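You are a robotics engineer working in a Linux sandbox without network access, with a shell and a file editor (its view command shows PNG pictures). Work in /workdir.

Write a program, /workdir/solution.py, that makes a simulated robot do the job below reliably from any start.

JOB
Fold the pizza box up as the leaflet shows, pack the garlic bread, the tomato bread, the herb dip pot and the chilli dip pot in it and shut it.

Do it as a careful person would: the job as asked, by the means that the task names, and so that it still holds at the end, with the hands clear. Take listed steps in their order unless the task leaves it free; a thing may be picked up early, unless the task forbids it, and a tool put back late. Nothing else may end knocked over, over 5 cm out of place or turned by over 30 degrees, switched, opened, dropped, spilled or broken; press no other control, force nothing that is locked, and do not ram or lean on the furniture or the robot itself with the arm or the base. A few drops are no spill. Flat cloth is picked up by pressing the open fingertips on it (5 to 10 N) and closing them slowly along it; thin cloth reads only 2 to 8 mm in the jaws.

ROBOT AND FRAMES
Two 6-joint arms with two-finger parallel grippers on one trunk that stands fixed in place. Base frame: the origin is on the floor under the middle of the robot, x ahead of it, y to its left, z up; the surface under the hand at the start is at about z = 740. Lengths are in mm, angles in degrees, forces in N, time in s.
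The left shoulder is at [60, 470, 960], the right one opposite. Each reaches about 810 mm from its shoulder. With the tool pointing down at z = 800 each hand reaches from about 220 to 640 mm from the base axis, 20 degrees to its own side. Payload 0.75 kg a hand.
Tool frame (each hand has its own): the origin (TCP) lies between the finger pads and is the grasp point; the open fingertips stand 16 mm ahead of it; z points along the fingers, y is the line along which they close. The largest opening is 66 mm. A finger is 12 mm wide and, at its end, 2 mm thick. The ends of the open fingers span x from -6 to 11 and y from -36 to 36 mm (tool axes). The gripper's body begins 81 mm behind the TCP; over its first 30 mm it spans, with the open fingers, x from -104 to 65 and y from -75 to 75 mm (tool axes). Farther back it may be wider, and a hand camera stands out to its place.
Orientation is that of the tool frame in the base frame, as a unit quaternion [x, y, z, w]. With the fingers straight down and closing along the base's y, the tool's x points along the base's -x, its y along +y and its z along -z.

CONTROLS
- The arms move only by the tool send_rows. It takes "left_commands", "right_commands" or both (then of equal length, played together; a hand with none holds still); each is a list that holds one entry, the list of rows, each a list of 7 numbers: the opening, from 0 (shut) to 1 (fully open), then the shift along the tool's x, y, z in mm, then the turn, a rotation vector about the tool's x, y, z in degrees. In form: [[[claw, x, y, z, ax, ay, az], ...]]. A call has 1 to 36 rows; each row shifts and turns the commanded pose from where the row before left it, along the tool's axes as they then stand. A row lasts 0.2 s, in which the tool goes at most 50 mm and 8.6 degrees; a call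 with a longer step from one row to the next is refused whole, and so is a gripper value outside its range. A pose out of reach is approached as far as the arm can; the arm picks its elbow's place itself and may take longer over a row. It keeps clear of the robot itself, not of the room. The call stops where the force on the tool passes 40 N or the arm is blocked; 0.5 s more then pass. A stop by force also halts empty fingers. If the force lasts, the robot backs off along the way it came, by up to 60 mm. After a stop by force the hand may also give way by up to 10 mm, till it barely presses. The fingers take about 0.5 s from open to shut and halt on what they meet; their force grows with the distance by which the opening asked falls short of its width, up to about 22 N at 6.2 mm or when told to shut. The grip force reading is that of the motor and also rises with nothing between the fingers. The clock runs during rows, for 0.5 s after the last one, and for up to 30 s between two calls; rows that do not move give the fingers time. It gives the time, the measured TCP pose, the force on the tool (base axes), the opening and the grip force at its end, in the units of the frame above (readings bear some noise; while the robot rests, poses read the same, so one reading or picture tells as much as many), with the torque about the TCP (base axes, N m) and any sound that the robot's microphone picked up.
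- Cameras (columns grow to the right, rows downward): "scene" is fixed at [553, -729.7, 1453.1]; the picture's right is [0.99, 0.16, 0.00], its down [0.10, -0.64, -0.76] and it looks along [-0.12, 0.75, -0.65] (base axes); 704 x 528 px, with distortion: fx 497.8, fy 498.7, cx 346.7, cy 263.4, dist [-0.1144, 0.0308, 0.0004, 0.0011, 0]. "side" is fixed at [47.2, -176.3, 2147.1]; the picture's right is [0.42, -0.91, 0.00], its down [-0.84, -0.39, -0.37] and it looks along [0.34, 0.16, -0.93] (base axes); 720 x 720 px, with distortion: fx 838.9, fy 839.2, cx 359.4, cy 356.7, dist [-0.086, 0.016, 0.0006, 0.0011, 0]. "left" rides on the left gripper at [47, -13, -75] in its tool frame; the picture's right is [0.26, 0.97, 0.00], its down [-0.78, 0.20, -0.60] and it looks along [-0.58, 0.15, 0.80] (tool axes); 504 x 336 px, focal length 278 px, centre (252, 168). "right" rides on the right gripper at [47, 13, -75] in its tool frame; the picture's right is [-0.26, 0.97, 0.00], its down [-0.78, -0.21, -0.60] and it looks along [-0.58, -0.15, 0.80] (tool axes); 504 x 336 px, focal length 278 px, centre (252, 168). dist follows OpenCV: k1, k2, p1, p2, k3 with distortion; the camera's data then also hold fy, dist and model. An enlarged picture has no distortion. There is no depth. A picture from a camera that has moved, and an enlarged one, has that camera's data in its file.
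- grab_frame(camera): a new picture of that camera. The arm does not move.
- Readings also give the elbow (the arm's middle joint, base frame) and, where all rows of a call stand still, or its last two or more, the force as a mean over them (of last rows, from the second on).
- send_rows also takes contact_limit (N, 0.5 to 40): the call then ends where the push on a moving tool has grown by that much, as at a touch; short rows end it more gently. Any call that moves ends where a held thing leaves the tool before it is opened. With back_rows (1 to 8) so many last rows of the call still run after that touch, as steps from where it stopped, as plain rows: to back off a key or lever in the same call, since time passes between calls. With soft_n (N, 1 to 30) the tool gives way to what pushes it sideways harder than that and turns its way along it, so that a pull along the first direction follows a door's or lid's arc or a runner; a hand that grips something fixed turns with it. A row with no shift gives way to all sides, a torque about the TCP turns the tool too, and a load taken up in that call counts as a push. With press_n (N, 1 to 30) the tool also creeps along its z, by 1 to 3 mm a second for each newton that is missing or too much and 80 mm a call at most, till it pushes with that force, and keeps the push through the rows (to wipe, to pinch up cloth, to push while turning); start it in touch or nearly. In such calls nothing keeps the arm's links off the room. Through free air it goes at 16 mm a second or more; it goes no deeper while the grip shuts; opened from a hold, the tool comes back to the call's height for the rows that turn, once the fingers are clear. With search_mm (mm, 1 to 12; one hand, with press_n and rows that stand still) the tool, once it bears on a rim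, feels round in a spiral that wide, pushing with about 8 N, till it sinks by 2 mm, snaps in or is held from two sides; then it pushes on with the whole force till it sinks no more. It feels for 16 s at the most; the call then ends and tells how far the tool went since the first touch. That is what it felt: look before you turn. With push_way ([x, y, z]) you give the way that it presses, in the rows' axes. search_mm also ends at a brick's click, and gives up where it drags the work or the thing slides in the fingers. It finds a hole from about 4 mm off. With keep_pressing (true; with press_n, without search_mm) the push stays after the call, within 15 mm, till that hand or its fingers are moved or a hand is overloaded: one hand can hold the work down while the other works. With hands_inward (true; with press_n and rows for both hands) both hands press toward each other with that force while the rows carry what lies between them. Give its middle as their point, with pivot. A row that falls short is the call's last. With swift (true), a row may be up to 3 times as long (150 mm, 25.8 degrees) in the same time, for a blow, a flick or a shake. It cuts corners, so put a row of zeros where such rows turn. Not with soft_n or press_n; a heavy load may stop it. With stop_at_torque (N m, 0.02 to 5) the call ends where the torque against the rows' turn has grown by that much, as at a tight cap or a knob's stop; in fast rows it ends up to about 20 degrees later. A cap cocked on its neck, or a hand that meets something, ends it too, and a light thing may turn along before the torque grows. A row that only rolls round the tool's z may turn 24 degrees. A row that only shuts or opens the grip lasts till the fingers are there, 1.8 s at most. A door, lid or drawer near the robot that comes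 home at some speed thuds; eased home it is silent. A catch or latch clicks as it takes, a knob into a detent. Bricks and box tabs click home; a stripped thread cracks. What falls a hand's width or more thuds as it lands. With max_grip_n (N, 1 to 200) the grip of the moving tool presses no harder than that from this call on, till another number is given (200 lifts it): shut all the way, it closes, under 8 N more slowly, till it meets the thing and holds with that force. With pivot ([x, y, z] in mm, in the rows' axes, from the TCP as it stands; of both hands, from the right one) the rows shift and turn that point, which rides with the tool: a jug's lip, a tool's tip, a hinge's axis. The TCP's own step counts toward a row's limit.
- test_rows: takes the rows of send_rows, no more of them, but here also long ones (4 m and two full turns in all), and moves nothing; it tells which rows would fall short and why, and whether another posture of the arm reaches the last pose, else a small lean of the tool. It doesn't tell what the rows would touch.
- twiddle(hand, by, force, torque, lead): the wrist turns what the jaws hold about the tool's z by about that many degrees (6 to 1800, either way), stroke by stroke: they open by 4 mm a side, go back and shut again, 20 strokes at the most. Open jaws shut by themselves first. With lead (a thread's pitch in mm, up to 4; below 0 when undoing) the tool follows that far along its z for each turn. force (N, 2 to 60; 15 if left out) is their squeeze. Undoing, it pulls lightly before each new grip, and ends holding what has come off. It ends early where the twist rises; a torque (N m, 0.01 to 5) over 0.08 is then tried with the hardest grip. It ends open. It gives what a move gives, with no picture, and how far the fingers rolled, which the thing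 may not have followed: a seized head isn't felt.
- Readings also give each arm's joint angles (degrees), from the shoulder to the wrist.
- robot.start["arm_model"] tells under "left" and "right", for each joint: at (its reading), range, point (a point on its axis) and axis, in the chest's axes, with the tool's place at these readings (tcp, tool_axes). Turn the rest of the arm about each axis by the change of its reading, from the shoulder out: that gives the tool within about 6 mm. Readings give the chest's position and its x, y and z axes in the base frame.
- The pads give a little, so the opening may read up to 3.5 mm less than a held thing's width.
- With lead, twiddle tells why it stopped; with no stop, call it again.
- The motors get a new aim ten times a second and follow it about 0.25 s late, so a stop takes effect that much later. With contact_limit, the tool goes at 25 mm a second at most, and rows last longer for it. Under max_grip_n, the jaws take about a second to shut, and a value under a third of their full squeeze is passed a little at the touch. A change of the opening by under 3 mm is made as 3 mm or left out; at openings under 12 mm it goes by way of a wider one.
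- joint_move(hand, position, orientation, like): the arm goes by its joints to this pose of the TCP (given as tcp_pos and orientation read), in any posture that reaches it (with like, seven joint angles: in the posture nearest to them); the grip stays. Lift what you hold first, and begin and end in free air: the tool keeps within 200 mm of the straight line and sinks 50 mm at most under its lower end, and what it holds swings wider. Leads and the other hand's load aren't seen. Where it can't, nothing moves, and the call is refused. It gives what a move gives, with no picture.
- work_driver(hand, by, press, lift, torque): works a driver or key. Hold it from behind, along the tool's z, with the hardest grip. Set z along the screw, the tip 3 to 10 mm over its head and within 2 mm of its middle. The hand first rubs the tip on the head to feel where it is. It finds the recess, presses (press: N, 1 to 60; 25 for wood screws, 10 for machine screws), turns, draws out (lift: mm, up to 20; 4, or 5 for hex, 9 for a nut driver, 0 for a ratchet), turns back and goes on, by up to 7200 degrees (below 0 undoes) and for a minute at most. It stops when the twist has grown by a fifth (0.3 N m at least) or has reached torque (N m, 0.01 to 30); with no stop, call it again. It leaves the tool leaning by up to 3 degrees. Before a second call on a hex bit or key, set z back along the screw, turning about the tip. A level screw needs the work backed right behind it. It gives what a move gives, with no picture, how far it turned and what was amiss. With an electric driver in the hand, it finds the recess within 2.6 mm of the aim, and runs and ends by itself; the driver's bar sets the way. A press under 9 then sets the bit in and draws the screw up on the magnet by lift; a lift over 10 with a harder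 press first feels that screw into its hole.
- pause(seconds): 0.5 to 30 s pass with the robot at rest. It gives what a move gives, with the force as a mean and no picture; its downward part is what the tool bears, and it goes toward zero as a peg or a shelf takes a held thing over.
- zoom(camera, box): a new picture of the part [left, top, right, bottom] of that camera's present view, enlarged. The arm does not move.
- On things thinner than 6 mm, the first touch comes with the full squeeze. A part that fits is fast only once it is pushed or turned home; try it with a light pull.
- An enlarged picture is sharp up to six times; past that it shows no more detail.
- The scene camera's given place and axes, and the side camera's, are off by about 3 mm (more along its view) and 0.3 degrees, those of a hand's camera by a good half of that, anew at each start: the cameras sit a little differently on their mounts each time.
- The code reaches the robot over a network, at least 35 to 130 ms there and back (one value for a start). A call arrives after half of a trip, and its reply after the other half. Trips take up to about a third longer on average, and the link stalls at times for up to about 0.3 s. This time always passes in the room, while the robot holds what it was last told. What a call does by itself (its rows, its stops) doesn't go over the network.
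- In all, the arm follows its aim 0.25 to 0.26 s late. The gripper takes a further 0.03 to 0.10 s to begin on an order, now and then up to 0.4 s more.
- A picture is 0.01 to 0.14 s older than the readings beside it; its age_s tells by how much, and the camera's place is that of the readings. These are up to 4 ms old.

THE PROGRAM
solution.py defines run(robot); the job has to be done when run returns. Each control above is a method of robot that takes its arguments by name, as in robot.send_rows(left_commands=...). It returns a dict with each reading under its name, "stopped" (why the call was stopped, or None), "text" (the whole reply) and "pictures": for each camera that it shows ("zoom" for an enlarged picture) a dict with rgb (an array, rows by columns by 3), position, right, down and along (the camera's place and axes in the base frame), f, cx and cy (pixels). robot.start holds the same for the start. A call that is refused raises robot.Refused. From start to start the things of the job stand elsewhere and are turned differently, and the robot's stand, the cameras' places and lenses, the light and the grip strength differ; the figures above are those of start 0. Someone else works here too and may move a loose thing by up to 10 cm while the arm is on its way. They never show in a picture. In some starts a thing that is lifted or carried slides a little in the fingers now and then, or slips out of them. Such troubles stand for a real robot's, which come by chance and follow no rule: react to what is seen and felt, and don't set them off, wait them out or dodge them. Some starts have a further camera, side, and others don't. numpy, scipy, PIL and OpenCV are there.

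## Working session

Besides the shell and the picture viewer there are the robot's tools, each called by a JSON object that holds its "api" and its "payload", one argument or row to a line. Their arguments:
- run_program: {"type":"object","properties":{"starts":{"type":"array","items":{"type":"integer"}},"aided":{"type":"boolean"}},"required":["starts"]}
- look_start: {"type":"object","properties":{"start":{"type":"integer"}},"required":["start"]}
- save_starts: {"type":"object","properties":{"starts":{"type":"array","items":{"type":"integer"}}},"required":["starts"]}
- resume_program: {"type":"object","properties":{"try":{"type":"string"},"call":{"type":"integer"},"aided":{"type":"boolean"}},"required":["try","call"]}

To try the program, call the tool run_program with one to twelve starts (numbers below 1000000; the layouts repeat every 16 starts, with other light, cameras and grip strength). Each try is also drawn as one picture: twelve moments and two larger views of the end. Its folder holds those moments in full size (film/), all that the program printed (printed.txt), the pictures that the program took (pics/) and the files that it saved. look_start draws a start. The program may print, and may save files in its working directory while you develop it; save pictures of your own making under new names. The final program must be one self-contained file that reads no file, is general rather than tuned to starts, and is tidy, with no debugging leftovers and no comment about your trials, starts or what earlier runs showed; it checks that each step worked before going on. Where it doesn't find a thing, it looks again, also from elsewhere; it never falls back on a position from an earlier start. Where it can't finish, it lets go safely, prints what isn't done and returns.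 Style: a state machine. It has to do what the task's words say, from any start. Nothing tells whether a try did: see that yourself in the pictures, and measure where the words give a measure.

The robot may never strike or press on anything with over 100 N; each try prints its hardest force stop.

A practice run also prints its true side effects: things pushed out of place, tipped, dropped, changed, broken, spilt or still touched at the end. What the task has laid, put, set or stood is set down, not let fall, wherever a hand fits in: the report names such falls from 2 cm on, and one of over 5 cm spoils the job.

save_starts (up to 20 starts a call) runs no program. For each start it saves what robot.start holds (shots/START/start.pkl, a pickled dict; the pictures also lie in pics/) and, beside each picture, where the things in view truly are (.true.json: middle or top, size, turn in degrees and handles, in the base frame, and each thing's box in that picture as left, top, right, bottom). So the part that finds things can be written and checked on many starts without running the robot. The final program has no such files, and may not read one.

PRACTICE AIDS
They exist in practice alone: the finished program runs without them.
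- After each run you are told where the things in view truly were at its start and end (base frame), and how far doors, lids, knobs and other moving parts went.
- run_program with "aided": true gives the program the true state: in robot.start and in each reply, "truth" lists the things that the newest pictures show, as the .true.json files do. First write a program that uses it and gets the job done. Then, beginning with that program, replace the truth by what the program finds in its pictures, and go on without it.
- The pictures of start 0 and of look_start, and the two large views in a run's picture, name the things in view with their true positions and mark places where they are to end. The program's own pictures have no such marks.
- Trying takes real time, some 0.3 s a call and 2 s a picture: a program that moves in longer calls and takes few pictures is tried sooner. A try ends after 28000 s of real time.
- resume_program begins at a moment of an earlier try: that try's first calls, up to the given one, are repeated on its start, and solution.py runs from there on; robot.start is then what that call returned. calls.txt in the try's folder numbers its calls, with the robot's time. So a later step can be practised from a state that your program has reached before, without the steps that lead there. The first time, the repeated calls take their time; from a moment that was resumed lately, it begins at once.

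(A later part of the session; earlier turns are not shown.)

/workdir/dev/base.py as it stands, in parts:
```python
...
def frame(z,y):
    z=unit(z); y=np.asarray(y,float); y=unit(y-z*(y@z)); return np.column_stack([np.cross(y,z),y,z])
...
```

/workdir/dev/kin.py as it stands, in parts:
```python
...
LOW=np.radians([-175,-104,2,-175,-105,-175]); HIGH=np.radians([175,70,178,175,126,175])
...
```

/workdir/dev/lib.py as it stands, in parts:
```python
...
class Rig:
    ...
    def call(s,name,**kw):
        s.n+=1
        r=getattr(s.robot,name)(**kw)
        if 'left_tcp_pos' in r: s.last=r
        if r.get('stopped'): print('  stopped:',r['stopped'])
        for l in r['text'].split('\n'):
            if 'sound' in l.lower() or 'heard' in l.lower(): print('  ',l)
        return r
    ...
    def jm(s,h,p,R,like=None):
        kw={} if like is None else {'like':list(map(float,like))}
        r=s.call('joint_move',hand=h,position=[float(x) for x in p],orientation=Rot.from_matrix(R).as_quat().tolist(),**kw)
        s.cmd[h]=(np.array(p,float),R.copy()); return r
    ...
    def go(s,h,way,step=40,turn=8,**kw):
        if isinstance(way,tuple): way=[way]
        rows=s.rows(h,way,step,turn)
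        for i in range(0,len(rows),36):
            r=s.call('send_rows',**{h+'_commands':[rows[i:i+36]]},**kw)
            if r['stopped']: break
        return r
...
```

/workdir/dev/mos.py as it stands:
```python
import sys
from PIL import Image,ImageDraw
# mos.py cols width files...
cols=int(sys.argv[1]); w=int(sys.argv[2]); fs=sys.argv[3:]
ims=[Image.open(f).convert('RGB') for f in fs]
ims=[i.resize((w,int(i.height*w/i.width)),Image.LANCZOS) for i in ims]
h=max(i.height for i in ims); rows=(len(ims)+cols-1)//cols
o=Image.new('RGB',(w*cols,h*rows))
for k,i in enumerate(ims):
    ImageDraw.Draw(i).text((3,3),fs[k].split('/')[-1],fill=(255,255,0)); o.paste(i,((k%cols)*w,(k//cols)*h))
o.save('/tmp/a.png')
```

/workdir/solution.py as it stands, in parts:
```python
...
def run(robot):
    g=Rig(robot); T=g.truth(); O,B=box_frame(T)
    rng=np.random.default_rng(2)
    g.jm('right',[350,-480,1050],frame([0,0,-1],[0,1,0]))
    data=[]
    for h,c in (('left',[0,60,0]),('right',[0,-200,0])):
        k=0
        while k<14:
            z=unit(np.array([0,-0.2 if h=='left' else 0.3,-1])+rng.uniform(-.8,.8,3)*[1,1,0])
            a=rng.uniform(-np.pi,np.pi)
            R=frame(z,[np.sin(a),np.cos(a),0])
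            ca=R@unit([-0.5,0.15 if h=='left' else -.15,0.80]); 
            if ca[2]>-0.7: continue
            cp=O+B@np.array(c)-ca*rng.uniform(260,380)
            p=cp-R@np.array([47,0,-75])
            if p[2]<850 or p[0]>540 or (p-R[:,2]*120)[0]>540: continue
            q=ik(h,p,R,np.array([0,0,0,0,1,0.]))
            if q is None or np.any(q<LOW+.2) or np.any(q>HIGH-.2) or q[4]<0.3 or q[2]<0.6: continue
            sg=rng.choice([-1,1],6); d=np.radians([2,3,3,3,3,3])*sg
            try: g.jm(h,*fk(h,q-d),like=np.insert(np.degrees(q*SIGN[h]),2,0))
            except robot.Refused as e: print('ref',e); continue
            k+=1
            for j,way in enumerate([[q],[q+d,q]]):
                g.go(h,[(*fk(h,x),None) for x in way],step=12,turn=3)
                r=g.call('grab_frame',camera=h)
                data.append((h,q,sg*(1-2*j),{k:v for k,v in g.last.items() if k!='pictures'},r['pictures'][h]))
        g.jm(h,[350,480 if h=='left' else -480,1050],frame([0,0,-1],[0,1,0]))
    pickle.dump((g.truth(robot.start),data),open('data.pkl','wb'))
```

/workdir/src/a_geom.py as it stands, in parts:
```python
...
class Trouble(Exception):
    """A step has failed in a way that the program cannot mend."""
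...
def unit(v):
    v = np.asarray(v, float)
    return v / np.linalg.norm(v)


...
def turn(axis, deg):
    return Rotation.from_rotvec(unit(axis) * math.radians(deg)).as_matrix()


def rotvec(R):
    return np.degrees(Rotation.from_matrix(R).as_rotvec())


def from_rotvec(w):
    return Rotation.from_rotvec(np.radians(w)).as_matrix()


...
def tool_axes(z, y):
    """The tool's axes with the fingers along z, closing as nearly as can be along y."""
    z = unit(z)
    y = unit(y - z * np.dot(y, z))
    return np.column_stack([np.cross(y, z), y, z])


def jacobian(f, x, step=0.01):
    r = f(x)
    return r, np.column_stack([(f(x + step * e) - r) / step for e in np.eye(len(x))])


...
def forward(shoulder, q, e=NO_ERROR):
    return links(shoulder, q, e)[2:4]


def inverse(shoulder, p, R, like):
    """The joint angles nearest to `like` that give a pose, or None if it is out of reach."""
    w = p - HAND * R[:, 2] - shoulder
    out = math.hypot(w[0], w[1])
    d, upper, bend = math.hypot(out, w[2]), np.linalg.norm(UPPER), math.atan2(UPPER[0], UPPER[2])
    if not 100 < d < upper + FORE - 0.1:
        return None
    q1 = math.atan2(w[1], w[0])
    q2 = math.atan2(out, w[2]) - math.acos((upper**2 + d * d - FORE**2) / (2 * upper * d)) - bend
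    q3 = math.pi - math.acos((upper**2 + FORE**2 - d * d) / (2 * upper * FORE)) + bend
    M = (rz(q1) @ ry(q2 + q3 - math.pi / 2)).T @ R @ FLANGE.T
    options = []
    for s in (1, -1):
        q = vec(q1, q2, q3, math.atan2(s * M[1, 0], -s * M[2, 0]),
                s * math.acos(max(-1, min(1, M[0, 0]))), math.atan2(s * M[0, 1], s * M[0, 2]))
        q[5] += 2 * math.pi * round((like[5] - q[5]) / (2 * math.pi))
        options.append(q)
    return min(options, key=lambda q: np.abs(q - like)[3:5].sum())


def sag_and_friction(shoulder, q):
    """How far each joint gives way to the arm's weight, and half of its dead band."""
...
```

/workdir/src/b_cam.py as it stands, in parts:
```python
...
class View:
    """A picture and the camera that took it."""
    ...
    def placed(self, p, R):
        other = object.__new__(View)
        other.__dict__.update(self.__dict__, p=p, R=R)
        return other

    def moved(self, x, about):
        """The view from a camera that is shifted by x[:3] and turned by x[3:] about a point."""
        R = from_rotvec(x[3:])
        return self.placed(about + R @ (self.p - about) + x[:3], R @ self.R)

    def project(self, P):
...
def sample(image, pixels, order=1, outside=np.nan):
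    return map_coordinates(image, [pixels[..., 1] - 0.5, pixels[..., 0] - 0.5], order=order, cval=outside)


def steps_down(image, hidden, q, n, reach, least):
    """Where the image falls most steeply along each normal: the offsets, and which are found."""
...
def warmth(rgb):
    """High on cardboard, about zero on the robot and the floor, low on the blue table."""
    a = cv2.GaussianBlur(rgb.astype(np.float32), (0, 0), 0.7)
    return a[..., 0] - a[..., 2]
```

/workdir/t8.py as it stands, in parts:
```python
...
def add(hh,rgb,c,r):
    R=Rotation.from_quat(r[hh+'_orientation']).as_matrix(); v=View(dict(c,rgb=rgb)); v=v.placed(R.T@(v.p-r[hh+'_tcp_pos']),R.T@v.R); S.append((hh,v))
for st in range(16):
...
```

```bash
cd /workdir; cat > src/c_arm.py <<'E'

# ---------------------------------------------------------------------- arms

OPEN = 66.0
TIP = vec(3, 0, 16)
FINGER_EDGES = np.array([
    [(7.2, -33.5, 18.53), (-3.77, -33.5, 19.04), Y], [(8.81, 33.5, 14.93), (-1.34, 33.5, 14.91), -Y],
    [(-3.94, -33.6, 16.75), (-9.79, -35, -5.29), Y], [(-1.85, 33.6, 13.43), (-8.19, 35, -6.59), -Y],
    [(5.89, -35.5, 21.54), (11.73, -42, -1.56), X], [(9.28, 34, 13.21), (16.03, 38, -11.88), X]])


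class Arm:
    """One arm. Its poses are those of the point midway between the fingertips, as they truly stand."""

    def __init__(self, rig, name):
        self.rig, self.name = rig, name
        self.side = 1 if name == "left" else -1
        self.shoulder = vec(*rig.reading["chest position"]) + rig.reading["arm_model"][name]["point"][1]
        self.error = np.zeros(len(ERROR_SPREAD))
        self.mount = np.zeros(3)
        self.aim = self.joints()
        self.sent = self.read_pose()
        self.heading = np.zeros(6)
        self.trim = np.zeros(6)
        self.gap = OPEN

    def read(self, what):
        return np.array(self.rig.reading[f"{self.name}_{what}"], float)

    def read_pose(self):
        return self.read("tcp_pos"), Rotation.from_quat(self.read("orientation")).as_matrix()

    def joints(self):
        rough = np.radians(np.delete(self.read("joint angles"), 2)) * MIRROR[self.name]
        fine = inverse(self.shoulder, *self.read_pose(), rough)
        return fine if fine is not None and np.abs(fine - rough).max() < 0.02 else rough

    def pose_at(self, q):
        p, R = forward(self.shoulder, q, self.error)
        return p + R @ TIP, R

    def pose(self):
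        return self.pose_at(self.joints())

    def solve(self, p, R, like=None):
        """The joint readings at which the fingertips stand at a pose, or None if there are none."""
        offsets = np.radians(self.error[:6])
        q = vec(0, 0, 0, 0, 1, 0) if like is None else like
        tcp, axes = p - R @ TIP, R @ from_rotvec(self.error[18:]).T
        for _ in range(3):
            q = inverse(self.shoulder, tcp, axes, q + offsets)
            if q is None:
                return None
            q = q - offsets
            tcp = tcp + p - self.pose_at(q)[0]
        return q if np.all(q > LOW + 0.03) and np.all(q < HIGH - 0.03) else None

    def command_for(self, q):
        """The pose to ask for so that the joints come to q in spite of weight and friction."""
        moving = np.abs(q - self.aim) > 2e-4
        self.heading = np.where(moving, np.sign(q - self.aim), self.heading)
        self.aim = q
        sag, friction = sag_and_friction(self.shoulder, q)
        return forward(self.shoulder, q - sag + friction * self.heading + self.trim)

    def rows_to(self, q, gap):
        p, R = self.command_for(q)
        p0, R0 = self.sent
        w = rotvec(R0.T @ R)
        n = int(max(np.linalg.norm(p - p0) / 49, np.linalg.norm(w) / 8.5)) + 1
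        self.sent, self.gap = (p, R), gap
        return [[float(np.clip(gap / OPEN, 0, 1)), *((R0 @ from_rotvec(w * i / n)).T @ (p - p0) / n).tolist(),
                 *(w / n).tolist()] for i in range(n)]

    def line(self, way, step, swing):
        """Joint readings and openings along straight lines through (position, axes[, opening])."""
        q, gap, out = self.aim, self.gap, []
        p0, R0 = self.pose_at(q)
        for p, R, *more in way:
            w = rotvec(R0.T @ R)
            n = int(max(np.linalg.norm(p - p0) / step, np.linalg.norm(w) / swing)) + 1
            end_gap = more[0] if more else gap
            for t in np.arange(1, n + 1) / n:
                q = self.solve(p0 + t * (p - p0), R0 @ from_rotvec(t * w), q)
                if q is None:
                    raise Trouble(f"the {self.name} arm cannot reach {np.round(p)}")
                out.append((q, gap + t * (end_gap - gap)))
            p0, R0, gap = p, R, end_gap
        return out

    def sweep(self, q, gap=None):
        """Joint readings and openings along a straight line in the joints."""
        poses = [self.pose_at(self.aim + t * (q - self.aim)) for t in np.linspace(0, 1, 9)]
        length = sum(max(np.linalg.norm(b[0] - a[0]) / 36, np.linalg.norm(rotvec(a[1].T @ b[1])) / 7)
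                     for a, b in zip(poses, poses[1:]))
        n = int(length) + 2
        return [(self.aim + t * (q - self.aim), self.gap if gap is None else gap) for t in np.arange(1, n + 1) / n]

    def move(self, *way, step=25, swing=6, **options):
        return self.rig.play({self: self.line(way, step, swing)}, **options)

    def shift(self, d, gap=None, **options):
        p, R = self.pose_at(self.aim)
        return self.move((p + d, R, self.gap if gap is None else gap), **options)

    def grip(self, gap, rows=1, **options):
        return self.rig.play({self: [(self.aim, gap)] * rows}, **options)

    def swing_to(self, p, R, gap=None):
        q = self.solve(p, R)
        if q is None:
            raise Trouble(f"the {self.name} arm cannot reach {np.round(p)}")
        self.trim = np.zeros(6)
        return self.rig.play({self: self.sweep(q, gap)})

    def settle(self, within=0.8, tries=3):
        """Takes out what is left between the aim and the readings. The hand must be free."""
        for _ in range(tries):
            miss = self.aim - self.joints()
            if np.linalg.norm(self.pose()[0] - self.pose_at(self.aim)[0]) < within:
                break
            matters = np.abs(miss) > np.radians([0.04, 0.04, 0.06, 0.12, 0.12, 0.5])
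            self.heading = np.where(matters, np.sign(miss), self.heading)
            self.trim = np.clip(self.trim + 0.8 * miss * matters, -0.012, 0.012)
            self.grip(self.gap)

    def resync(self):
        """After a stop the commanded pose is not known: sets it anew where the hand stands."""
        self.aim = self.joints()
        self.heading, self.trim = np.zeros(6), np.zeros(6)
        self.sent = p, R = self.command_for(self.aim)
        self.rig.call("joint_move", hand=self.name, position=p.tolist(),
                      orientation=Rotation.from_matrix(R).as_quat().tolist(),
                      like=np.insert(np.degrees(self.aim * MIRROR[self.name]), 2, 0).tolist())

    def raw_view(self):
        """A picture from the hand's camera, with the camera's place in the tool's frame."""
        view = View(self.rig.call("grab_frame", camera=self.name)["pictures"][self.name])
        p, R = self.read_pose()
        return view.placed(R.T @ (view.p - p), R.T @ view.R)

    def in_room(self, view, q, error=None):
        p, R = forward(self.shoulder, q, self.error if error is None else error)
        return view.placed(p + R @ (view.p + self.mount), R @ view.R)

    def find_mount(self, views):
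        """Measures where the camera sits from the outline of the open fingers in its pictures."""
        mirror = vec(1, self.side, 1)
        t = np.linspace(0.12, 0.88, 10)[:, None]
        P = np.concatenate([a + t * (b - a) for a, b, _ in FINGER_EDGES]) * mirror
        along = np.repeat([unit(b - a) for a, b, _ in FINGER_EDGES], len(t), 0) * mirror
        out = np.repeat(FINGER_EDGES[:, 2], len(t), 0) * mirror
        bright = np.percentile([v.rgb.max(-1) for v in views], 70, axis=0).astype(np.float32)
        dark = -cv2.GaussianBlur(bright, (0, 0), 0.7)
        view = views[0].placed(np.mean([v.p for v in views], 0), views[0].R)
        x = np.zeros(3)
        for reach in (18, 10, 5, 3):
            q, n = view.placed(view.p + x, view.R).normals(P, along, out)
            offset, found = steps_down(dark, np.zeros(dark.shape), q, n, reach, 15)
            hits = q + offset[:, None] * n
            for _ in range(4):
                r, J = jacobian(lambda x: ((view.placed(view.p + x, view.R).project(P) - hits) * n).sum(1), x)
                w = found / (1 + (4 * r / reach)**2)
                x = x - np.linalg.solve(J.T @ (J * w[:, None]) + 0.05 * np.eye(3), J.T @ (w * r))
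        self.mount = x


class Rig:
    """The robot: its newest readings and its two arms."""

    def __init__(self, robot):
        self.robot, self.reading = robot, robot.start
        self.sounds = []
        self.left, self.right = self.arms = [Arm(self, name) for name in HANDS]

    def call(self, control, **arguments):
        reply = getattr(self.robot, control)(**arguments)
        if "left_tcp_pos" in reply:
            self.reading = reply
        return reply

    def play(self, paths, **options):
        """Plays joint paths of one arm or both. Returns why it was stopped, or None."""
        count = max(map(len, paths.values()))
        rows = {arm: [] for arm in paths}
        for i in range(count):
            parts = {arm: arm.rows_to(*path[min(i, len(path) - 1)]) for arm, path in paths.items()}
            for arm, part in parts.items():
                rows[arm] += part + [[part[-1][0]] + [0.0] * 6] * (max(map(len, parts.values())) - len(part))
        for i in range(0, max(map(len, rows.values())), 36):
            commands = {f"{arm.name}_commands": [r[i:i + 36]] for arm, r in rows.items()}
            stopped = self.call("send_rows", **commands, **options)["stopped"]
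            if stopped:
                for arm in paths:
                    arm.resync()
                return stopped
        return None

E
cat > src/d_blank.py <<'E'

# ------------------------------------------------------------ the flat blank

HALF_OUTLINE = [
    [(0, 198.7), (32, 198.7), (35.5, 201.7), (65, 201.7), (69.5, 198.7), (85, 198.7), (88.5, 151), (88.5, 147.5)],
    [(95, 148), (95, 154.5), (127.5, 154.5), (137.5, 134), (137.5, 94), (139.5, 94), (139.5, -92), (137.5, -92),
     (137.3, -128), (127, -147), (95, -147)],
    [(87.5, -150), (94, -151), (100, -154.5), (110, -164.5), (118.7, -177), (127, -193.5), (127, -303.5),
     (87.5, -320), (87.5, -327), (82, -328), (70, -365.8), (0, -365.8)]]


def outline_points():
    """Points on the upper edge of the flat blank in its own frame, and their outward normals."""
    points, normals = [], []
    for run in HALF_OUTLINE:
        for a, b in zip(np.array(run), np.array(run[1:])):
            length = np.linalg.norm(b - a)
            if length > 8:
                for t in np.arange(2.5, length - 2, 4) / length:
                    points.append([*(a + t * (b - a)), 3])
                    normals.append([(a - b)[1] / length, (b - a)[0] / length, 0])
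    mirror = vec(-1, 1, 1)
    return np.r_[points, points * mirror], np.r_[normals, normals * mirror]


def top_view(view, image, corner, shape, mm, z, outside=np.nan):
    """The image as it lies on a level plane: index i runs along x and j along y."""
    i, j = np.indices(shape)
    P = np.stack([corner[0] + mm * i, corner[1] + mm * j, np.full(shape, z)], -1)
    return sample(image, view.project(P), outside=outside)


def search_blank(views):
    """Tries the blank's shape all over the table. Returns its middle, its turn and how well it fits."""
    corner, shape, mm = vec(-100, -750), (280, 400), 4.0
    evidence = np.zeros(shape, np.float32)
    for view in views:
        tint = warmth(view.rgb) / (view.rgb.sum(-1, dtype=np.float32) + 60)
        tint = np.nan_to_num(top_view(view, tint, corner, shape, mm, TABLE))
        evidence += np.clip((np.abs(tint) - 0.04) / 0.04, 0, 1) * np.sign(tint)
    half = np.concatenate(HALF_OUTLINE)
    ring = np.r_[half, half[::-1] * [-1, 1]]
    best = (-1, None, None)
    for yaw in range(-180, 180, 3):
        inner = np.zeros((201, 201), np.uint8)
        cv2.fillPoly(inner, [np.round((ring @ turn(Z, yaw)[:2, :2].T)[:, ::-1] / mm + 100).astype(np.int32)], 1)
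        rim = cv2.dilate(inner, np.ones((13, 13))) - inner
        border = inner - cv2.erode(inner, np.ones((13, 13)))
        kernel = inner / inner.sum() + border / border.sum() - 1.5 * rim / rim.sum()
        score = cv2.filter2D(evidence, -1, kernel.astype(np.float32), borderType=cv2.BORDER_CONSTANT)
        at = np.unravel_index(np.argmax(score), shape)
        if score[at] > best[0]:
            best = (score[at] / 3.5 / len(views), vec(*(corner + mm * np.array(at)), TABLE), yaw)
    return best[1], best[2], best[0]


def fit_to_blank(view, origin, yaw, about, reaches, spread):
    """Shifts and turns a camera about a point till the flat blank's outline fits its picture.

    Returns the correction, its information matrix and how many edge points fit."""
    P, N = outline_points()
    B = turn(Z, yaw)
    P, N = origin + P @ B.T, N @ B.T
    warm = warmth(view.rgb)
    hidden = cv2.dilate(((view.rgb.max(-1) < 75) & (np.abs(warm) < 14)).astype(np.uint8), np.ones((7, 7)))
    x, prior = np.zeros(6), np.diag(1 / np.repeat(spread, 3)**2)
    for reach in reaches:
        seen = view.moved(x, about)
        Q = P - np.outer(((seen.p - P) * N).sum(1) > 0, 3 * Z)
        q, n = seen.normals(Q, np.cross(N, Z), N)
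        offset, found = steps_down(warm, hidden, q, n, reach, 22)
        hits = q + offset[:, None] * n
        found &= (np.nan_to_num(sample(warm, hits + 2.5 * n), nan=99) < 30) & ((Q - seen.p) @ seen.R[:, 2] > 30)
        Q, n, hits = Q[found], n[found], hits[found]
        for _ in range(4):
            r, J = jacobian(lambda x: ((view.moved(x, about).project(Q) - hits) * n).sum(1), x)
            w = 1 / (1 + (6 * r / reach)**2)**2 / (0.2 * reach)**2
            information = J.T @ (J * w[:, None])
            x = x - np.linalg.solve(information + prior, J.T @ (w * r) + prior @ x)
    return x, information, int((np.abs(r) < 0.8).sum())


def calibrate(arm, shots, origin, yaw):
    """Fits the arm's build errors to pictures of the flat blank. Returns how many pictures agree."""
    arm.find_mount([view for view, _ in shots])
    for reaches, spread in (((45, 32, 22, 14, 8, 5, 3), (12, 5)), ((12, 6, 3, 3), (6, 1.5))):
        sightings = []
        for view, q in shots:
            tcp, R = forward(arm.shoulder, q, arm.error)
            x, information, count = fit_to_blank(arm.in_room(view, q), origin, yaw, tcp, reaches, spread)
            if count > 40:
                doubt = np.linalg.inv(information + 1e-4 * np.eye(6)) + np.diag(np.repeat([0.35, 0.1], 3)**2)
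                sightings.append((q, tcp + x[:3], from_rotvec(x[3:]) @ R, np.linalg.cholesky(np.linalg.inv(doubt)).T))
        if not sightings:
            return 0

        def misfit(e):
            poses = [forward(arm.shoulder, q, e) for q, *_ in sightings]
            return np.concatenate([weight @ np.r_[p - tcp, rotvec(R @ axes.T)]
                                   for (p, R), (_, tcp, axes, weight) in zip(poses, sightings)] + [e / ERROR_SPREAD])

        fit = least_squares(misfit, arm.error, loss="soft_l1", max_nfev=25)
        arm.error = fit.x
    misses = np.linalg.norm(fit.fun[:6 * len(sightings)].reshape(-1, 6), axis=1)
    DEBUG(arm.name, "calib", misses, arm.error, arm.mount)
    return int((misses < 5).sum())

E
cat > dev/dev.py <<'E'
# development helpers, appended after the src modules
import pickle, os, time, glob
from PIL import Image
np.set_printoptions(precision=1, suppress=True, linewidth=200)
def DEBUG(*a): print(*a)
_call = Rig.call
def _logged(self, control, **kw):
    r = _call(self, control, **kw)
    self.n = getattr(self, 'n', 0) + 1
    if 'truth' in r: self.tr = {t['name']: t for t in r['truth']}
    if r.get('stopped'): print('  STOP', self.reading['time_s'], r['stopped'][:150])
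    for l in r['text'].split('\n'):
        if 'sound' in l.lower() or 'heard' in l.lower() or 'short' in l.lower(): print('  >>', self.reading['time_s'], l[:150])
    return r
Rig.call = _logged
def save(job, tag):
    rig = job.rig; robot = rig.robot; rig.call('pause', seconds=0.5); rig.robot = None
    pickle.dump(job, open(f'state_{tag}.pkl', 'wb')); rig.robot = robot
    print('SAVED', tag, 'call', rig.n, 't', rig.reading['time_s'])
class _U(pickle.Unpickler):
    def find_class(self, module, name):
        return globals()[name] if name in globals() and module not in ('builtins',) and not module.startswith(('numpy','scipy')) else super().find_class(module, name)
def load(robot, run, tag):
    job = _U(open(glob.glob(f'/workdir/runs/{run}*/state_{tag}.pkl')[0], 'rb')).load(); job.rig.robot = robot; job.rig.reading = robot.start
    return job
def angles(rig):
    T = getattr(rig, 'tr', {}); b = T.get('pizza box')
    sh = lambda k: ''.join(w[0] for w in k[10:].split()).upper() if k[10:] != 'lid' else 'LID'
    return f"box {b and (b['centre'], b['yaw'], b['tilt'])} " + ' '.join(f"{sh(k)}={t['now']}" for k, t in sorted(T.items()) if 'now' in t and k.startswith('pizza') and abs(t['now']) > 0.4)
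def show(arm, tag='', frame=None):
    p, R = arm.pose(); a, A = arm.pose_at(arm.aim)
    o, B = frame if frame else (vec(0, 0, TABLE), np.eye(3))
    print(f"[{arm.rig.n} {arm.rig.reading['time_s']}] {tag} {arm.name[0]}", B.T @ (p - o), 'miss', B.T @ (p - a), 'F', B.T @ arm.read('contact_force'), 'w', arm.read('gripper_width'), arm.read('finger_force'), angles(arm.rig))
def snap(rig, P, half=150, cam='scene'):
    v = View(rig.pics0[cam]); q = v.project(np.array(P, float)); w, h = v.size
    r = half * v.f[0] / np.linalg.norm(P - v.p)
    return rig.call('zoom', camera=cam, box=[int(max(0, q[0] - r * w / h)), int(max(0, q[1] - r)), int(min(w, q[0] + r * w / h)), int(min(h, q[1] + r))])
def true_frame(rig):
    b = rig.tr['pizza box']; return vec(*b['centre'][:2], TABLE), turn(Z, b['yaw'] - 180)
E
cat > build.sh <<'E'
#!/bin/bash
# build.sh exp.py : dev build;  build.sh : final build
cd /workdir
if [ -n "$1" ]; then cat src/*.py dev/dev.py "$1" > solution.py; else cat src/*.py | python3 dev/strip.py > solution.py; fi
python3 -m py_compile solution.py
E
chmod +x build.sh
cat > t9.py <<'E'
import glob
for f in sorted(glob.glob('src/*.py'))+['dev/dev.py']: exec(open(f).read())
import json
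for st in range(16):
    d=pickle.load(open(f'shots/{st}/start.pkl','rb')); t=time.time()
    o,yaw,sc=search_blank([View(d['pictures']['scene'])]); t=time.time()-t
    b=[t for t in json.load(open(f'shots/{st}/pics/000_scene.true.json'))['things'] if t['name']=='pizza box'][0]
    v=View(d['pictures']['scene']); x,I,c=fit_to_blank(v,o,yaw,o,(8,5,3,2),(6,2))
    print(st,o-b['centre'],yaw-(b['yaw']%360-180),'%.2f %.1fs'%(sc,t),x,c)
E
python3 t9.py
```

```text
0 [ -13. -159.   -1.] 187.0 0.55 0.9s [ 1.9  2.5  4.3 -0.  -2.6  1.8] 75
1 [ -22. -153.   -1.] 184.0 0.59 0.8s [ 0.4  0.9 -1.3  0.4 -0.5  0.6] 65
2 [ -31. -152.   -1.] 198.0 0.42 0.8s [ 0.4  1.2 -0.5 -0.4 -0.9  1.1] 23
3 [   3. -160.   -1.] 173.0 0.50 0.8s [-4.9 -0.2 -1.5  0.2  0.6 -2.4] 71
4 [ -10. -157.   -1.] 182.0 0.64 0.8s [-2.5  3.9  1.1 -0.8  0.9  0.8] 101
5 [  -5. -170.   -1.] 176.0 0.68 0.8s [-0.  -1.1  0.1  0.7 -1.6  0.9] 70
6 [   6. -146.   -1.] 202.0 0.35 0.8s [-0.   1.3 -0.1  0.7  0.5  0.6] 16
7 [ -16. -163.   -1.] 186.0 0.54 0.8s [ 3.9  0.6  0.7  0.6 -0.3  1.4] 54
8 [  -2. -164.   -1.] 173.0 0.55 0.8s [-3.3 -1.2  0.   0.1 -0.5 -2.2] 58
9 [  -3. -160.   -1.] 182.0 0.65 0.8s [ 3.4  5.1 -0.7  0.5  0.1  0.2] 70
10 [   3. -163.   -1.] 172.0 0.58 0.8s [-2.6 -1.2 -1.7  1.9 -0.3 -2.4] 74
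11 [  -3. -149.   -1.] 180.0 0.58 0.8s [ 0.4  3.3  4.  -0.3  0.9  0.5] 67
12 [ -13. -162.   -1.] 176.0 0.48 0.8s [-4.9  2.4 -0.9  1.4  2.5 -1.1] 43
13 [23. -6. -1.] 210.0 0.33 0.8s [-2.1 -2.6  1.4 -1.4 -0.5  0.1] 17
14 [ -39. -154.   -1.] 194.0 0.30 0.8s [-1.3  1.9  1.4 -1.6 -0.3  0.3] 18
15 [   1. -156.   -1.] 173.0 0.54 0.8s [-4.1 -1.2  1.3 -0.4  0.3 -2.4] 83
```

```bash
cd /workdir; python3 - <<'E'
s=open('src/d_blank.py').read()
s=s.replace("best = (score[at] / 3.5 / len(views), vec","best = (score[at], vec").replace("return best[1], best[2], best[0]","return best[1], best[2], best[0] / 3.5 / len(views)")
open('src/d_blank.py','w').write(s)
E
python3 t9.py
```

```text
0 [ 3.  1. -1.] 1.0 0.83 1.0s [0.9 0.  3.3 0.1 0.3 0.7] 273
1 [-10.   7.  -1.] 1.0 0.79 0.8s [-4.2  4.2 -4.8 -0.2 -0.2  0.9] 318
2 [-3.  4. -1.] 0.0 0.87 0.8s [-2.7  4.5 -2.7 -0.   0.4 -0.6] 202
3 [ 7.  0. -1.] -1.0 0.72 0.9s [ 5.  -3.2 -5.2 -0.2  0.2 -0.8] 285
4 [-2.  7. -1.] -1.0 0.76 0.9s [ 2.3  5.4  5.9 -0.4 -0.3 -1. ] 311
5 [ -1. -10.  -1.] -1.0 0.88 0.9s [ 3.9 -6.3 -1.5 -0.  -0.3 -1. ] 207
6 [10.  6. -1.] 1.0 0.81 0.8s [ 0.3  3.9 -1.   0.   0.2  0.7] 326
7 [ 0. -3. -1.] 0.0 0.77 0.8s [ 1.6 -0.2 -1.3 -0.  -0.1  0.1] 212
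8 [-2. -4. -1.] 2.0 0.70 0.9s [-0.5  0.4  3.3  0.2 -0.2  1.8] 156
9 [ 9.  0. -1.] -1.0 0.85 0.9s [ 3.   3.8 -2.4  0.1 -0.  -0.3] 271
10 [-1. -3. -1.] 1.0 0.87 0.8s [-0.3  0.8  1.4  0.1 -0.1  0.8] 278
11 [ 5. 11. -1.] 0.0 0.72 0.8s [ 1.   7.5 -4.4 -0.1  0.3  0.1] 315
12 [-9. -2. -1.] 2.0 0.65 0.9s [-2.6  4.3 -2.5 -0.2 -0.6  1.1] 112
13 [-1. -6. -1.] 0.0 0.85 0.9s [ 0.9 -3.6 -0.9 -0.1 -0.1  0.3] 317
14 [ 1. -6. -1.] -1.0 0.61 0.9s [ 0.8  1.2  1.1  0.1  0.  -0.8] 230
15 [ 1.  8. -1.] -1.0 0.75 0.9s [ 0.2  1.8  0.6 -0.3 -0.1 -0.7] 280
```

```bash
cd /workdir; cat > src/m_job.py <<'E'

# ------------------------------------------------------------------- the job

DOWN = tool_axes(-Z, Y)
# Lean of the fingers along x and y, turn about them, and the camera's distance from the blank.
CALIBRATION_VIEWS = [(0.1, -0.6, -110, 300), (0.6, -0.1, -130, 290), (-0.2, -0.1, -60, 320), (0.3, -0.5, -20, 260),
                     (0.0, 0.3, 10, 320), (0.5, 0.2, 60, 260), (-0.1, -0.5, 80, 300), (0.5, -0.4, 130, 300)]


class Job:
    def __init__(self, robot):
        self.rig = Rig(robot)
        self.left, self.right = self.rig.arms
        self.fixed = {name: View(picture) for name, picture in robot.start["pictures"].items() if name not in HANDS}
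        self.origin, self.yaw = None, None

    def home(self, *arms):
        for arm in arms:
            p, R = arm.pose_at(arm.aim)
            if p[2] < TABLE + 200:
                arm.move((vec(p[0], p[1], TABLE + 200), R))
        self.rig.play({arm: arm.sweep(arm.solve(vec(300, 460 * arm.side, TABLE + 260), DOWN), OPEN) for arm in arms})

    def grab(self, name):
        view = View(self.rig.call("grab_frame", camera=name)["pictures"][name])
        return view.placed(self.fixed[name].p, self.fixed[name].R)

    def enlarge(self, name, points, margin):
        """An enlarged picture from a fixed camera of the room around some points."""
        whole = self.fixed[name]
        q = whole.project(points)
        middle = (q.min(0) + q.max(0)) / 2
        half = np.ptp(q, axis=0) / 2 + margin * whole.f[0] / np.linalg.norm(points.mean(0) - whole.p)
        half = whole.size * np.clip((half / whole.size).max(), 1 / 12, 0.5)
        middle = np.clip(middle, half, whole.size - half)
        box = np.r_[middle - half, middle + half].round().astype(int).tolist()
        return View(self.rig.call("zoom", camera=name, box=box)["pictures"]["zoom"]).placed(whole.p, whole.R)

    def survey(self):
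        self.home(self.left, self.right)
        origin, yaw, score = search_blank([self.grab(name) for name in self.fixed])
        rim = origin + outline_points()[0] @ turn(Z, yaw).T
        close = {name: self.enlarge(name, rim, 25) for name in self.fixed}
        x, _, count = fit_to_blank(close["scene"], origin, yaw, origin, (20, 12, 8, 5, 3), (10, 1))
        self.origin, self.yaw = origin - x[:3] * [1, 1, 0], yaw - x[5]
        for name, view in close.items():
            x, _, count = fit_to_blank(view, self.origin, self.yaw, self.origin, (14, 8, 5, 3, 3), (6, 0.5))
            DEBUG(name, x, count)
            self.fixed[name] = self.fixed[name].moved(x, self.origin)
        for arm, v in ((self.left, 50), (self.right, -190)):
            shots = []
            for lean_x, lean_y, spin, distance in CALIBRATION_VIEWS:
                R = tool_axes(vec(lean_x, lean_y * arm.side, -1), turn(Z, spin * arm.side) @ Y)
                sight = R @ unit(vec(-0.5, 0.15 * arm.side, 0.8))
                p = self.origin + turn(Z, self.yaw) @ vec(0, v, 0) - distance * sight + R @ vec(-47, 0, 91)
                p[2] = max(p[2], TABLE + 110)
                p[0] = min(p[0], 520)
                q = arm.solve(p, R)
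                while q is None or q[2] < 0.6:
                    p += 20 * unit(arm.shoulder - p)
                    q = arm.solve(p, R)
                self.rig.play({arm: arm.sweep(q)})
                shots.append((arm.raw_view(), arm.joints()))
            calibrate(arm, shots, self.origin, self.yaw)
            self.home(arm)

E
mkdir -p exp; cat > exp/e1.py <<'E'
def run(robot):
    job=Job(robot); rig=job.rig; rig.pics0=robot.start['pictures']
    job.survey(); print(job.origin,job.yaw,true_frame(rig)[0]); save(job,'cal')
    L=job.left; O,B=job.origin,turn(Z,job.yaw); F=(O,B); U,V=B[:,0],B[:,1]
    R=turn(V,-2.6)@tool_axes(-Z,U)
    if L.solve(O+B@vec(-110,0,30),R) is None or abs(L.solve(O+B@vec(-110,0,30),R)[5])>2: R=R@turn(Z,180)
    L.swing_to(O+B@vec(-111,0,60),R); show(L,'above',F)
    L.move((O+B@vec(-111,0,8),R)); show(L,'near',F); L.settle(); show(L,'settled',F)
    snap(rig,O+B@vec(-111,0,20),90); rig.call('grab_frame',camera='left')
    L.move((O+B@vec(-111,0,0),R),step=3); show(L,'touch',F)
    L.move((O+B@vec(-111,0,-6),R),step=3); show(L,'press',F)
    snap(rig,O+B@vec(-111,0,20),90)
    L.grip(50,rows=3,max_grip_n=7); show(L,'squeeze',F)
    snap(rig,O+B@vec(-111,0,20),90)
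    w=float(L.read('gripper_width')); piv=O+B@vec(-111+w/2,0,-4.5); p0=O+B@vec(-111,0,-6)
    for a in (5,10,20,30,40):
        Q=turn(V,a); L.move((piv+Q@(p0-piv),Q@R,45),swing=3); snap(rig,O+B@vec(-111,0,20),90); show(L,f'roll{a}',F)
    L.grip(66,rows=2); L.shift(vec(0,0,60)); snap(rig,O+B@vec(-111,0,20),90); show(L,'off',F)
    for i in range(3):
        rig.call('pause',seconds=5); show(L,'wait',F)
E
./build.sh exp/e1.py
```

```text
(no output)
```

{"api": "run_program", "payload": {
  "starts": [4],
  "aided": true
}}

```text
start 4: the program crashed; ended at 74 s after 42 calls; force stops 0; side effects: none; picture: runs/006_start4/film.png
truly, at the start (base frame, mm): pizza box middle [422.0, 91.0, 741.0], turned 175.0 degrees; garlic bread middle [334.0, 348.0, 750.0], turned -77.0 degrees; pizza box inside top [422.0, 89.0, 743.0], turned 175.0 degrees; tomato bread middle [469.0, 378.0, 750.0], turned -99.0 degrees; herb dip pot middle [525.0, -312.0, 751.0], turned -84.0 degrees; chilli dip pot middle [648.0, -255.0, 751.0], turned -120.0 degrees; pizza box right lid wing middle [296.0, -139.0, 741.0], turned to 0.0 degrees (shut 90.0, open 0.0); pizza box right back ear middle [297.0, -19.0, 741.0], turned to 0.0 degrees (shut 90.0, open 0.0); pizza box lid middle [402.0, -145.0, 741.0], turned to 0.0 degrees (shut 90.0, open 0.0); pizza box back wall middle [412.0, -30.0, 741.0], turned to -0.0 degrees (shut 90.0, open 0.0); pizza box lid flap middle [392.0, -255.0, 741.0], turned to 0.0 degrees (shut 90.0, open 0.0); pizza box left lid wing middle [507.0, -157.0, 741.0], turned to 0.0 degrees (shut 90.0, open 0.0); pizza box right side middle [307.0, 101.0, 741.0], turned to 0.0 degrees (shut 90.0, open 0.0); pizza box left back ear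 middle [527.0, -39.0, 741.0], turned to 0.0 degrees (shut 90.0, open 0.0); pizza box right front ear middle [317.0, 223.0, 741.0], turned to -0.0 degrees (shut 90.0, open 0.0); pizza box front wall middle [432.0, 211.0, 741.0], turned to -0.0 degrees (shut 90.0, open 0.0)
truly, at the end (base frame, mm): pizza box middle [422.0, 91.0, 741.0], turned 175.0 degrees; garlic bread middle [334.0, 348.0, 750.0], turned -77.0 degrees; pizza box inside top [422.0, 89.0, 743.0], turned 175.0 degrees; tomato bread middle [469.0, 378.0, 750.0], turned -99.0 degrees; herb dip pot middle [525.0, -312.0, 751.0], turned -84.0 degrees; chilli dip pot middle [648.0, -255.0, 751.0], turned -120.0 degrees; pump barrel middle [405.0, -492.0, 794.0], turned -90.0 degrees; pump plunger middle [405.0, -438.0, 811.0], turned -90.0 degrees; pump barrel middle [405.0, -382.0, 794.0], turned -90.0 degrees; pump plunger middle [405.0, -548.0, 811.0], turned -90.0 degrees; pizza box lid flap middle [392.0, -255.0, 741.0], turned to 0.0 degrees (shut 90.0, open 0.0); pizza box right front ear middle [317.0, 223.0, 741.0], turned to -0.0 degrees (shut 90.0, open 0.0); pizza box inner wall middle [437.0, 265.0, 741.0], turned to 0.0 degrees (shut 90.0, open 0.0); sauce jar middle [570.0, -545.0, 780.0], turned -93.0 degrees; pizza box wall top middle [435.0, 238.0, 741.0], turned to -0.0 degrees (shut 90.0, open 0.0); pump lid middle [561.0, -416.0, 768.0], turned -86.0 degrees
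truly, parts that move: pizza box right lid wing turns from 90 (shut) to 0 (open) degrees: 0 at the start, 0 to 0 on the way, 0 at the end; pizza box right back ear turns from 90 (shut) to 0 (open) degrees: 0 at the start, 0 to 0 on the way, 0 at the end; pizza box lid turns from 90 (shut) to 0 (open) degrees: 0 at the start, 0 to 0 on the way, 0 at the end; pizza box back wall turns from 90 (shut) to 0 (open) degrees: -0 at the start, -0 to -0 on the way, -0 at the end; pizza box lid flap turns from 90 (shut) to 0 (open) degrees: 0 at the start, 0 to 0 on the way, 0 at the end; pizza box left lid wing turns from 90 (shut) to 0 (open) degrees: 0 at the start, 0 to 0 on the way, 0 at the end; pizza box right side turns from 90 (shut) to 0 (open) degrees: 0 at the start, 0 to 0 on the way, 0 at the end; pizza box left back ear turns from 90 (shut) to 0 (open) degrees: 0 at the start, 0 to 0 on the way, 0 at the end
scene [ 0.1  0.1  1.  -1.  -0.9 -0. ] 106
side [ 2.7  0.5 -2.3 -0.2 -0.2 -1.2] 369
left calib [0.9 1.  1.1 0.9 2.  1.6 1.  1.8] [-2.1 -0.1 -0.2  2.2 -1.3 -2.1  4.2 10.7 -1.9  0.1 -1.1  0.5  0.1  0.9  0.2 -1.2 -0.9  0.3  0.2  0.2 -0. ] [-1.3 -0.3 -1.3]
right calib [0.6 1.  1.7 1.4 0.9 1.3 1. ] [ -1.2  -0.3   0.4   0.5  -1.3  -2.9 -12.8  11.4  -0.8   1.4  -0.2   0.2   0.1   0.   -0.3  -0.7   0.3   0.5  -0.1   0.1  -0. ] [-2.2 -0.5  2.8]
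[423.1  93.9 740. ] -6.099806028362332 [422.  91. 740.]
Traceback (most recent call last):
  File "solution.py", line 629, in run
    job.survey(); print(job.origin,job.yaw,true_frame(rig)[0]); save(job,'cal')
                                                                ~~~~^^^^^^^^^^^
  File "solution.py", line 605, in save
    pickle.dump(job, open(f'state_{tag}.pkl', 'wb')); rig.robot = robot
    ~~~~~~~~~~~^^^^^^^^^^^^^^^^^^^^^^^^^^^^^^^^^^^^^
_pickle.PicklingError: Can't pickle <class '<run_path>.Job'>: import of module '<run_path>' failed
```

```bash
cd /workdir; python3 - <<'E'
s=open('dev/dev.py').read()
a=s.index("def save(job"); b=s.index("def angles")
s=s[:a]+'''import sys, types
def _reg():
    m = types.ModuleType('devmod'); sys.modules['devmod'] = m
    for k, v in list(globals().items()):
        if isinstance(v, type) and v.__module__ in (__name__, 'devmod'): v.__module__ = 'devmod'; setattr(m, k, v)
def save(job, tag):
    _reg(); rig = job.rig; robot = rig.robot; rig.call('pause', seconds=0.5); rig.robot = None
    pickle.dump(job, open(f'state_{tag}.pkl', 'wb')); rig.robot = robot
    print('SAVED', tag, 'call', rig.n, 't', rig.reading['time_s'])
def load(robot, run, tag):
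    _reg(); job = pickle.load(open(glob.glob(f'/workdir/runs/{run}*/state_{tag}.pkl')[0], 'rb')); job.rig.robot = robot; job.rig.reading = robot.start
    return job
'''+s[b:]
open('dev/dev.py','w').write(s)
E
python3 dev/mos.py 4 400 $(ls runs/006_start4/pics/*.png | grep -v 000_ | head -20)
```

```text
(no output)
```

View /tmp/a.png

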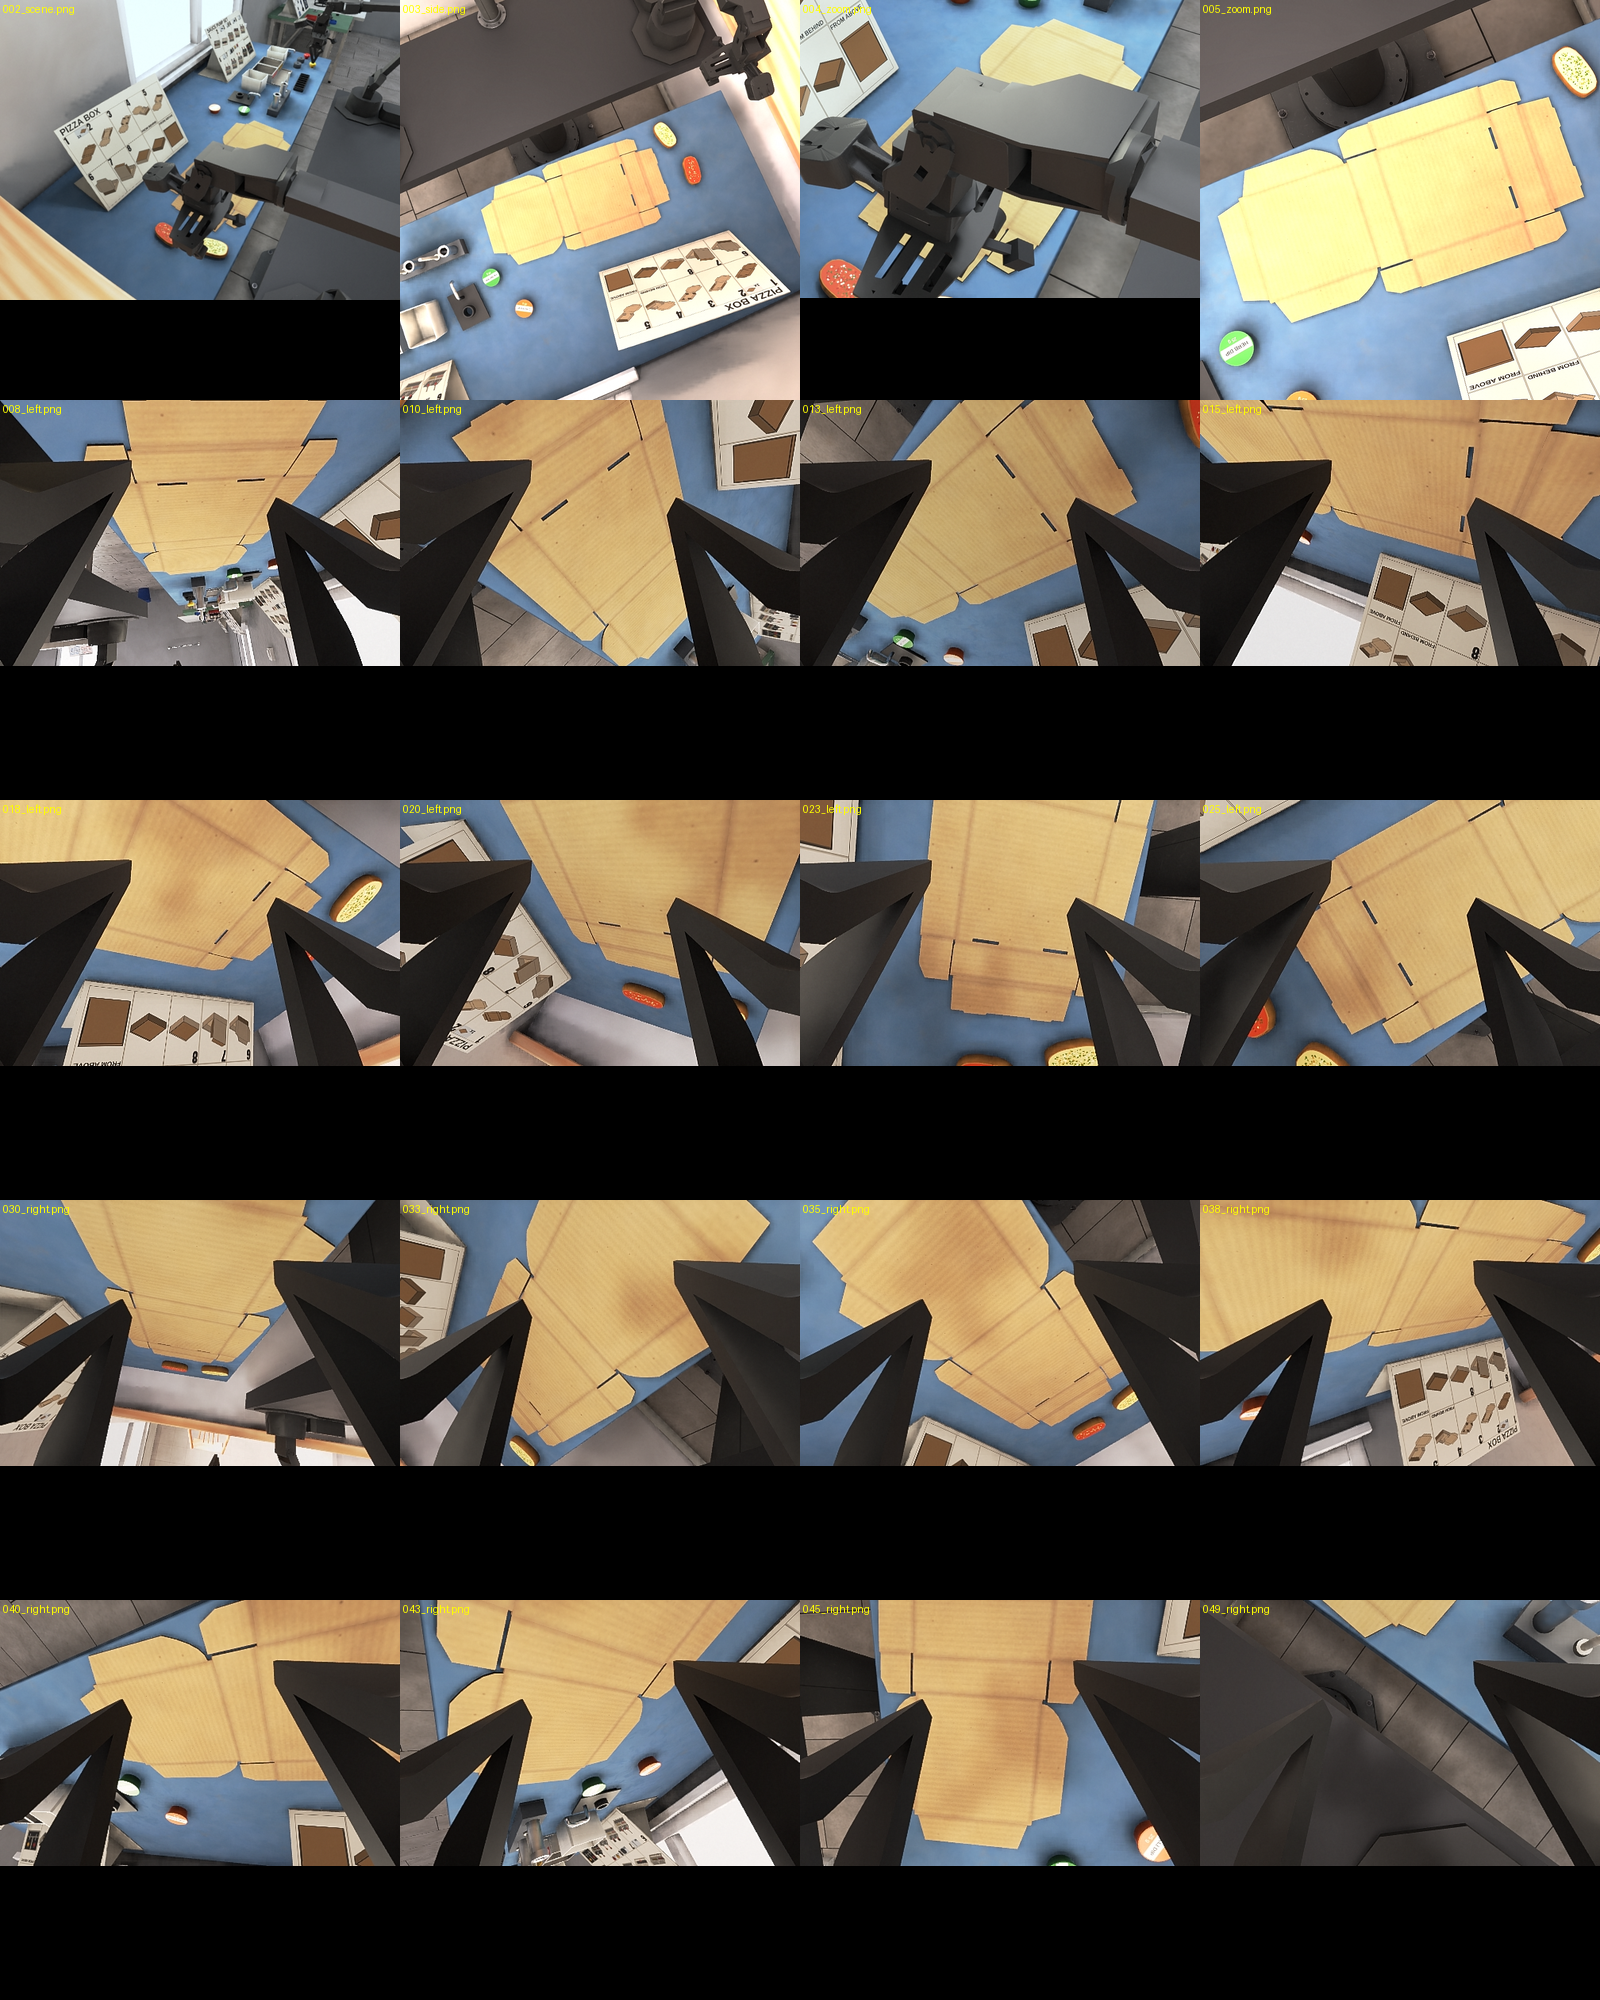

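```bash
cd /workdir; ./build.sh exp/e1.py
```

```text
(no output)
```

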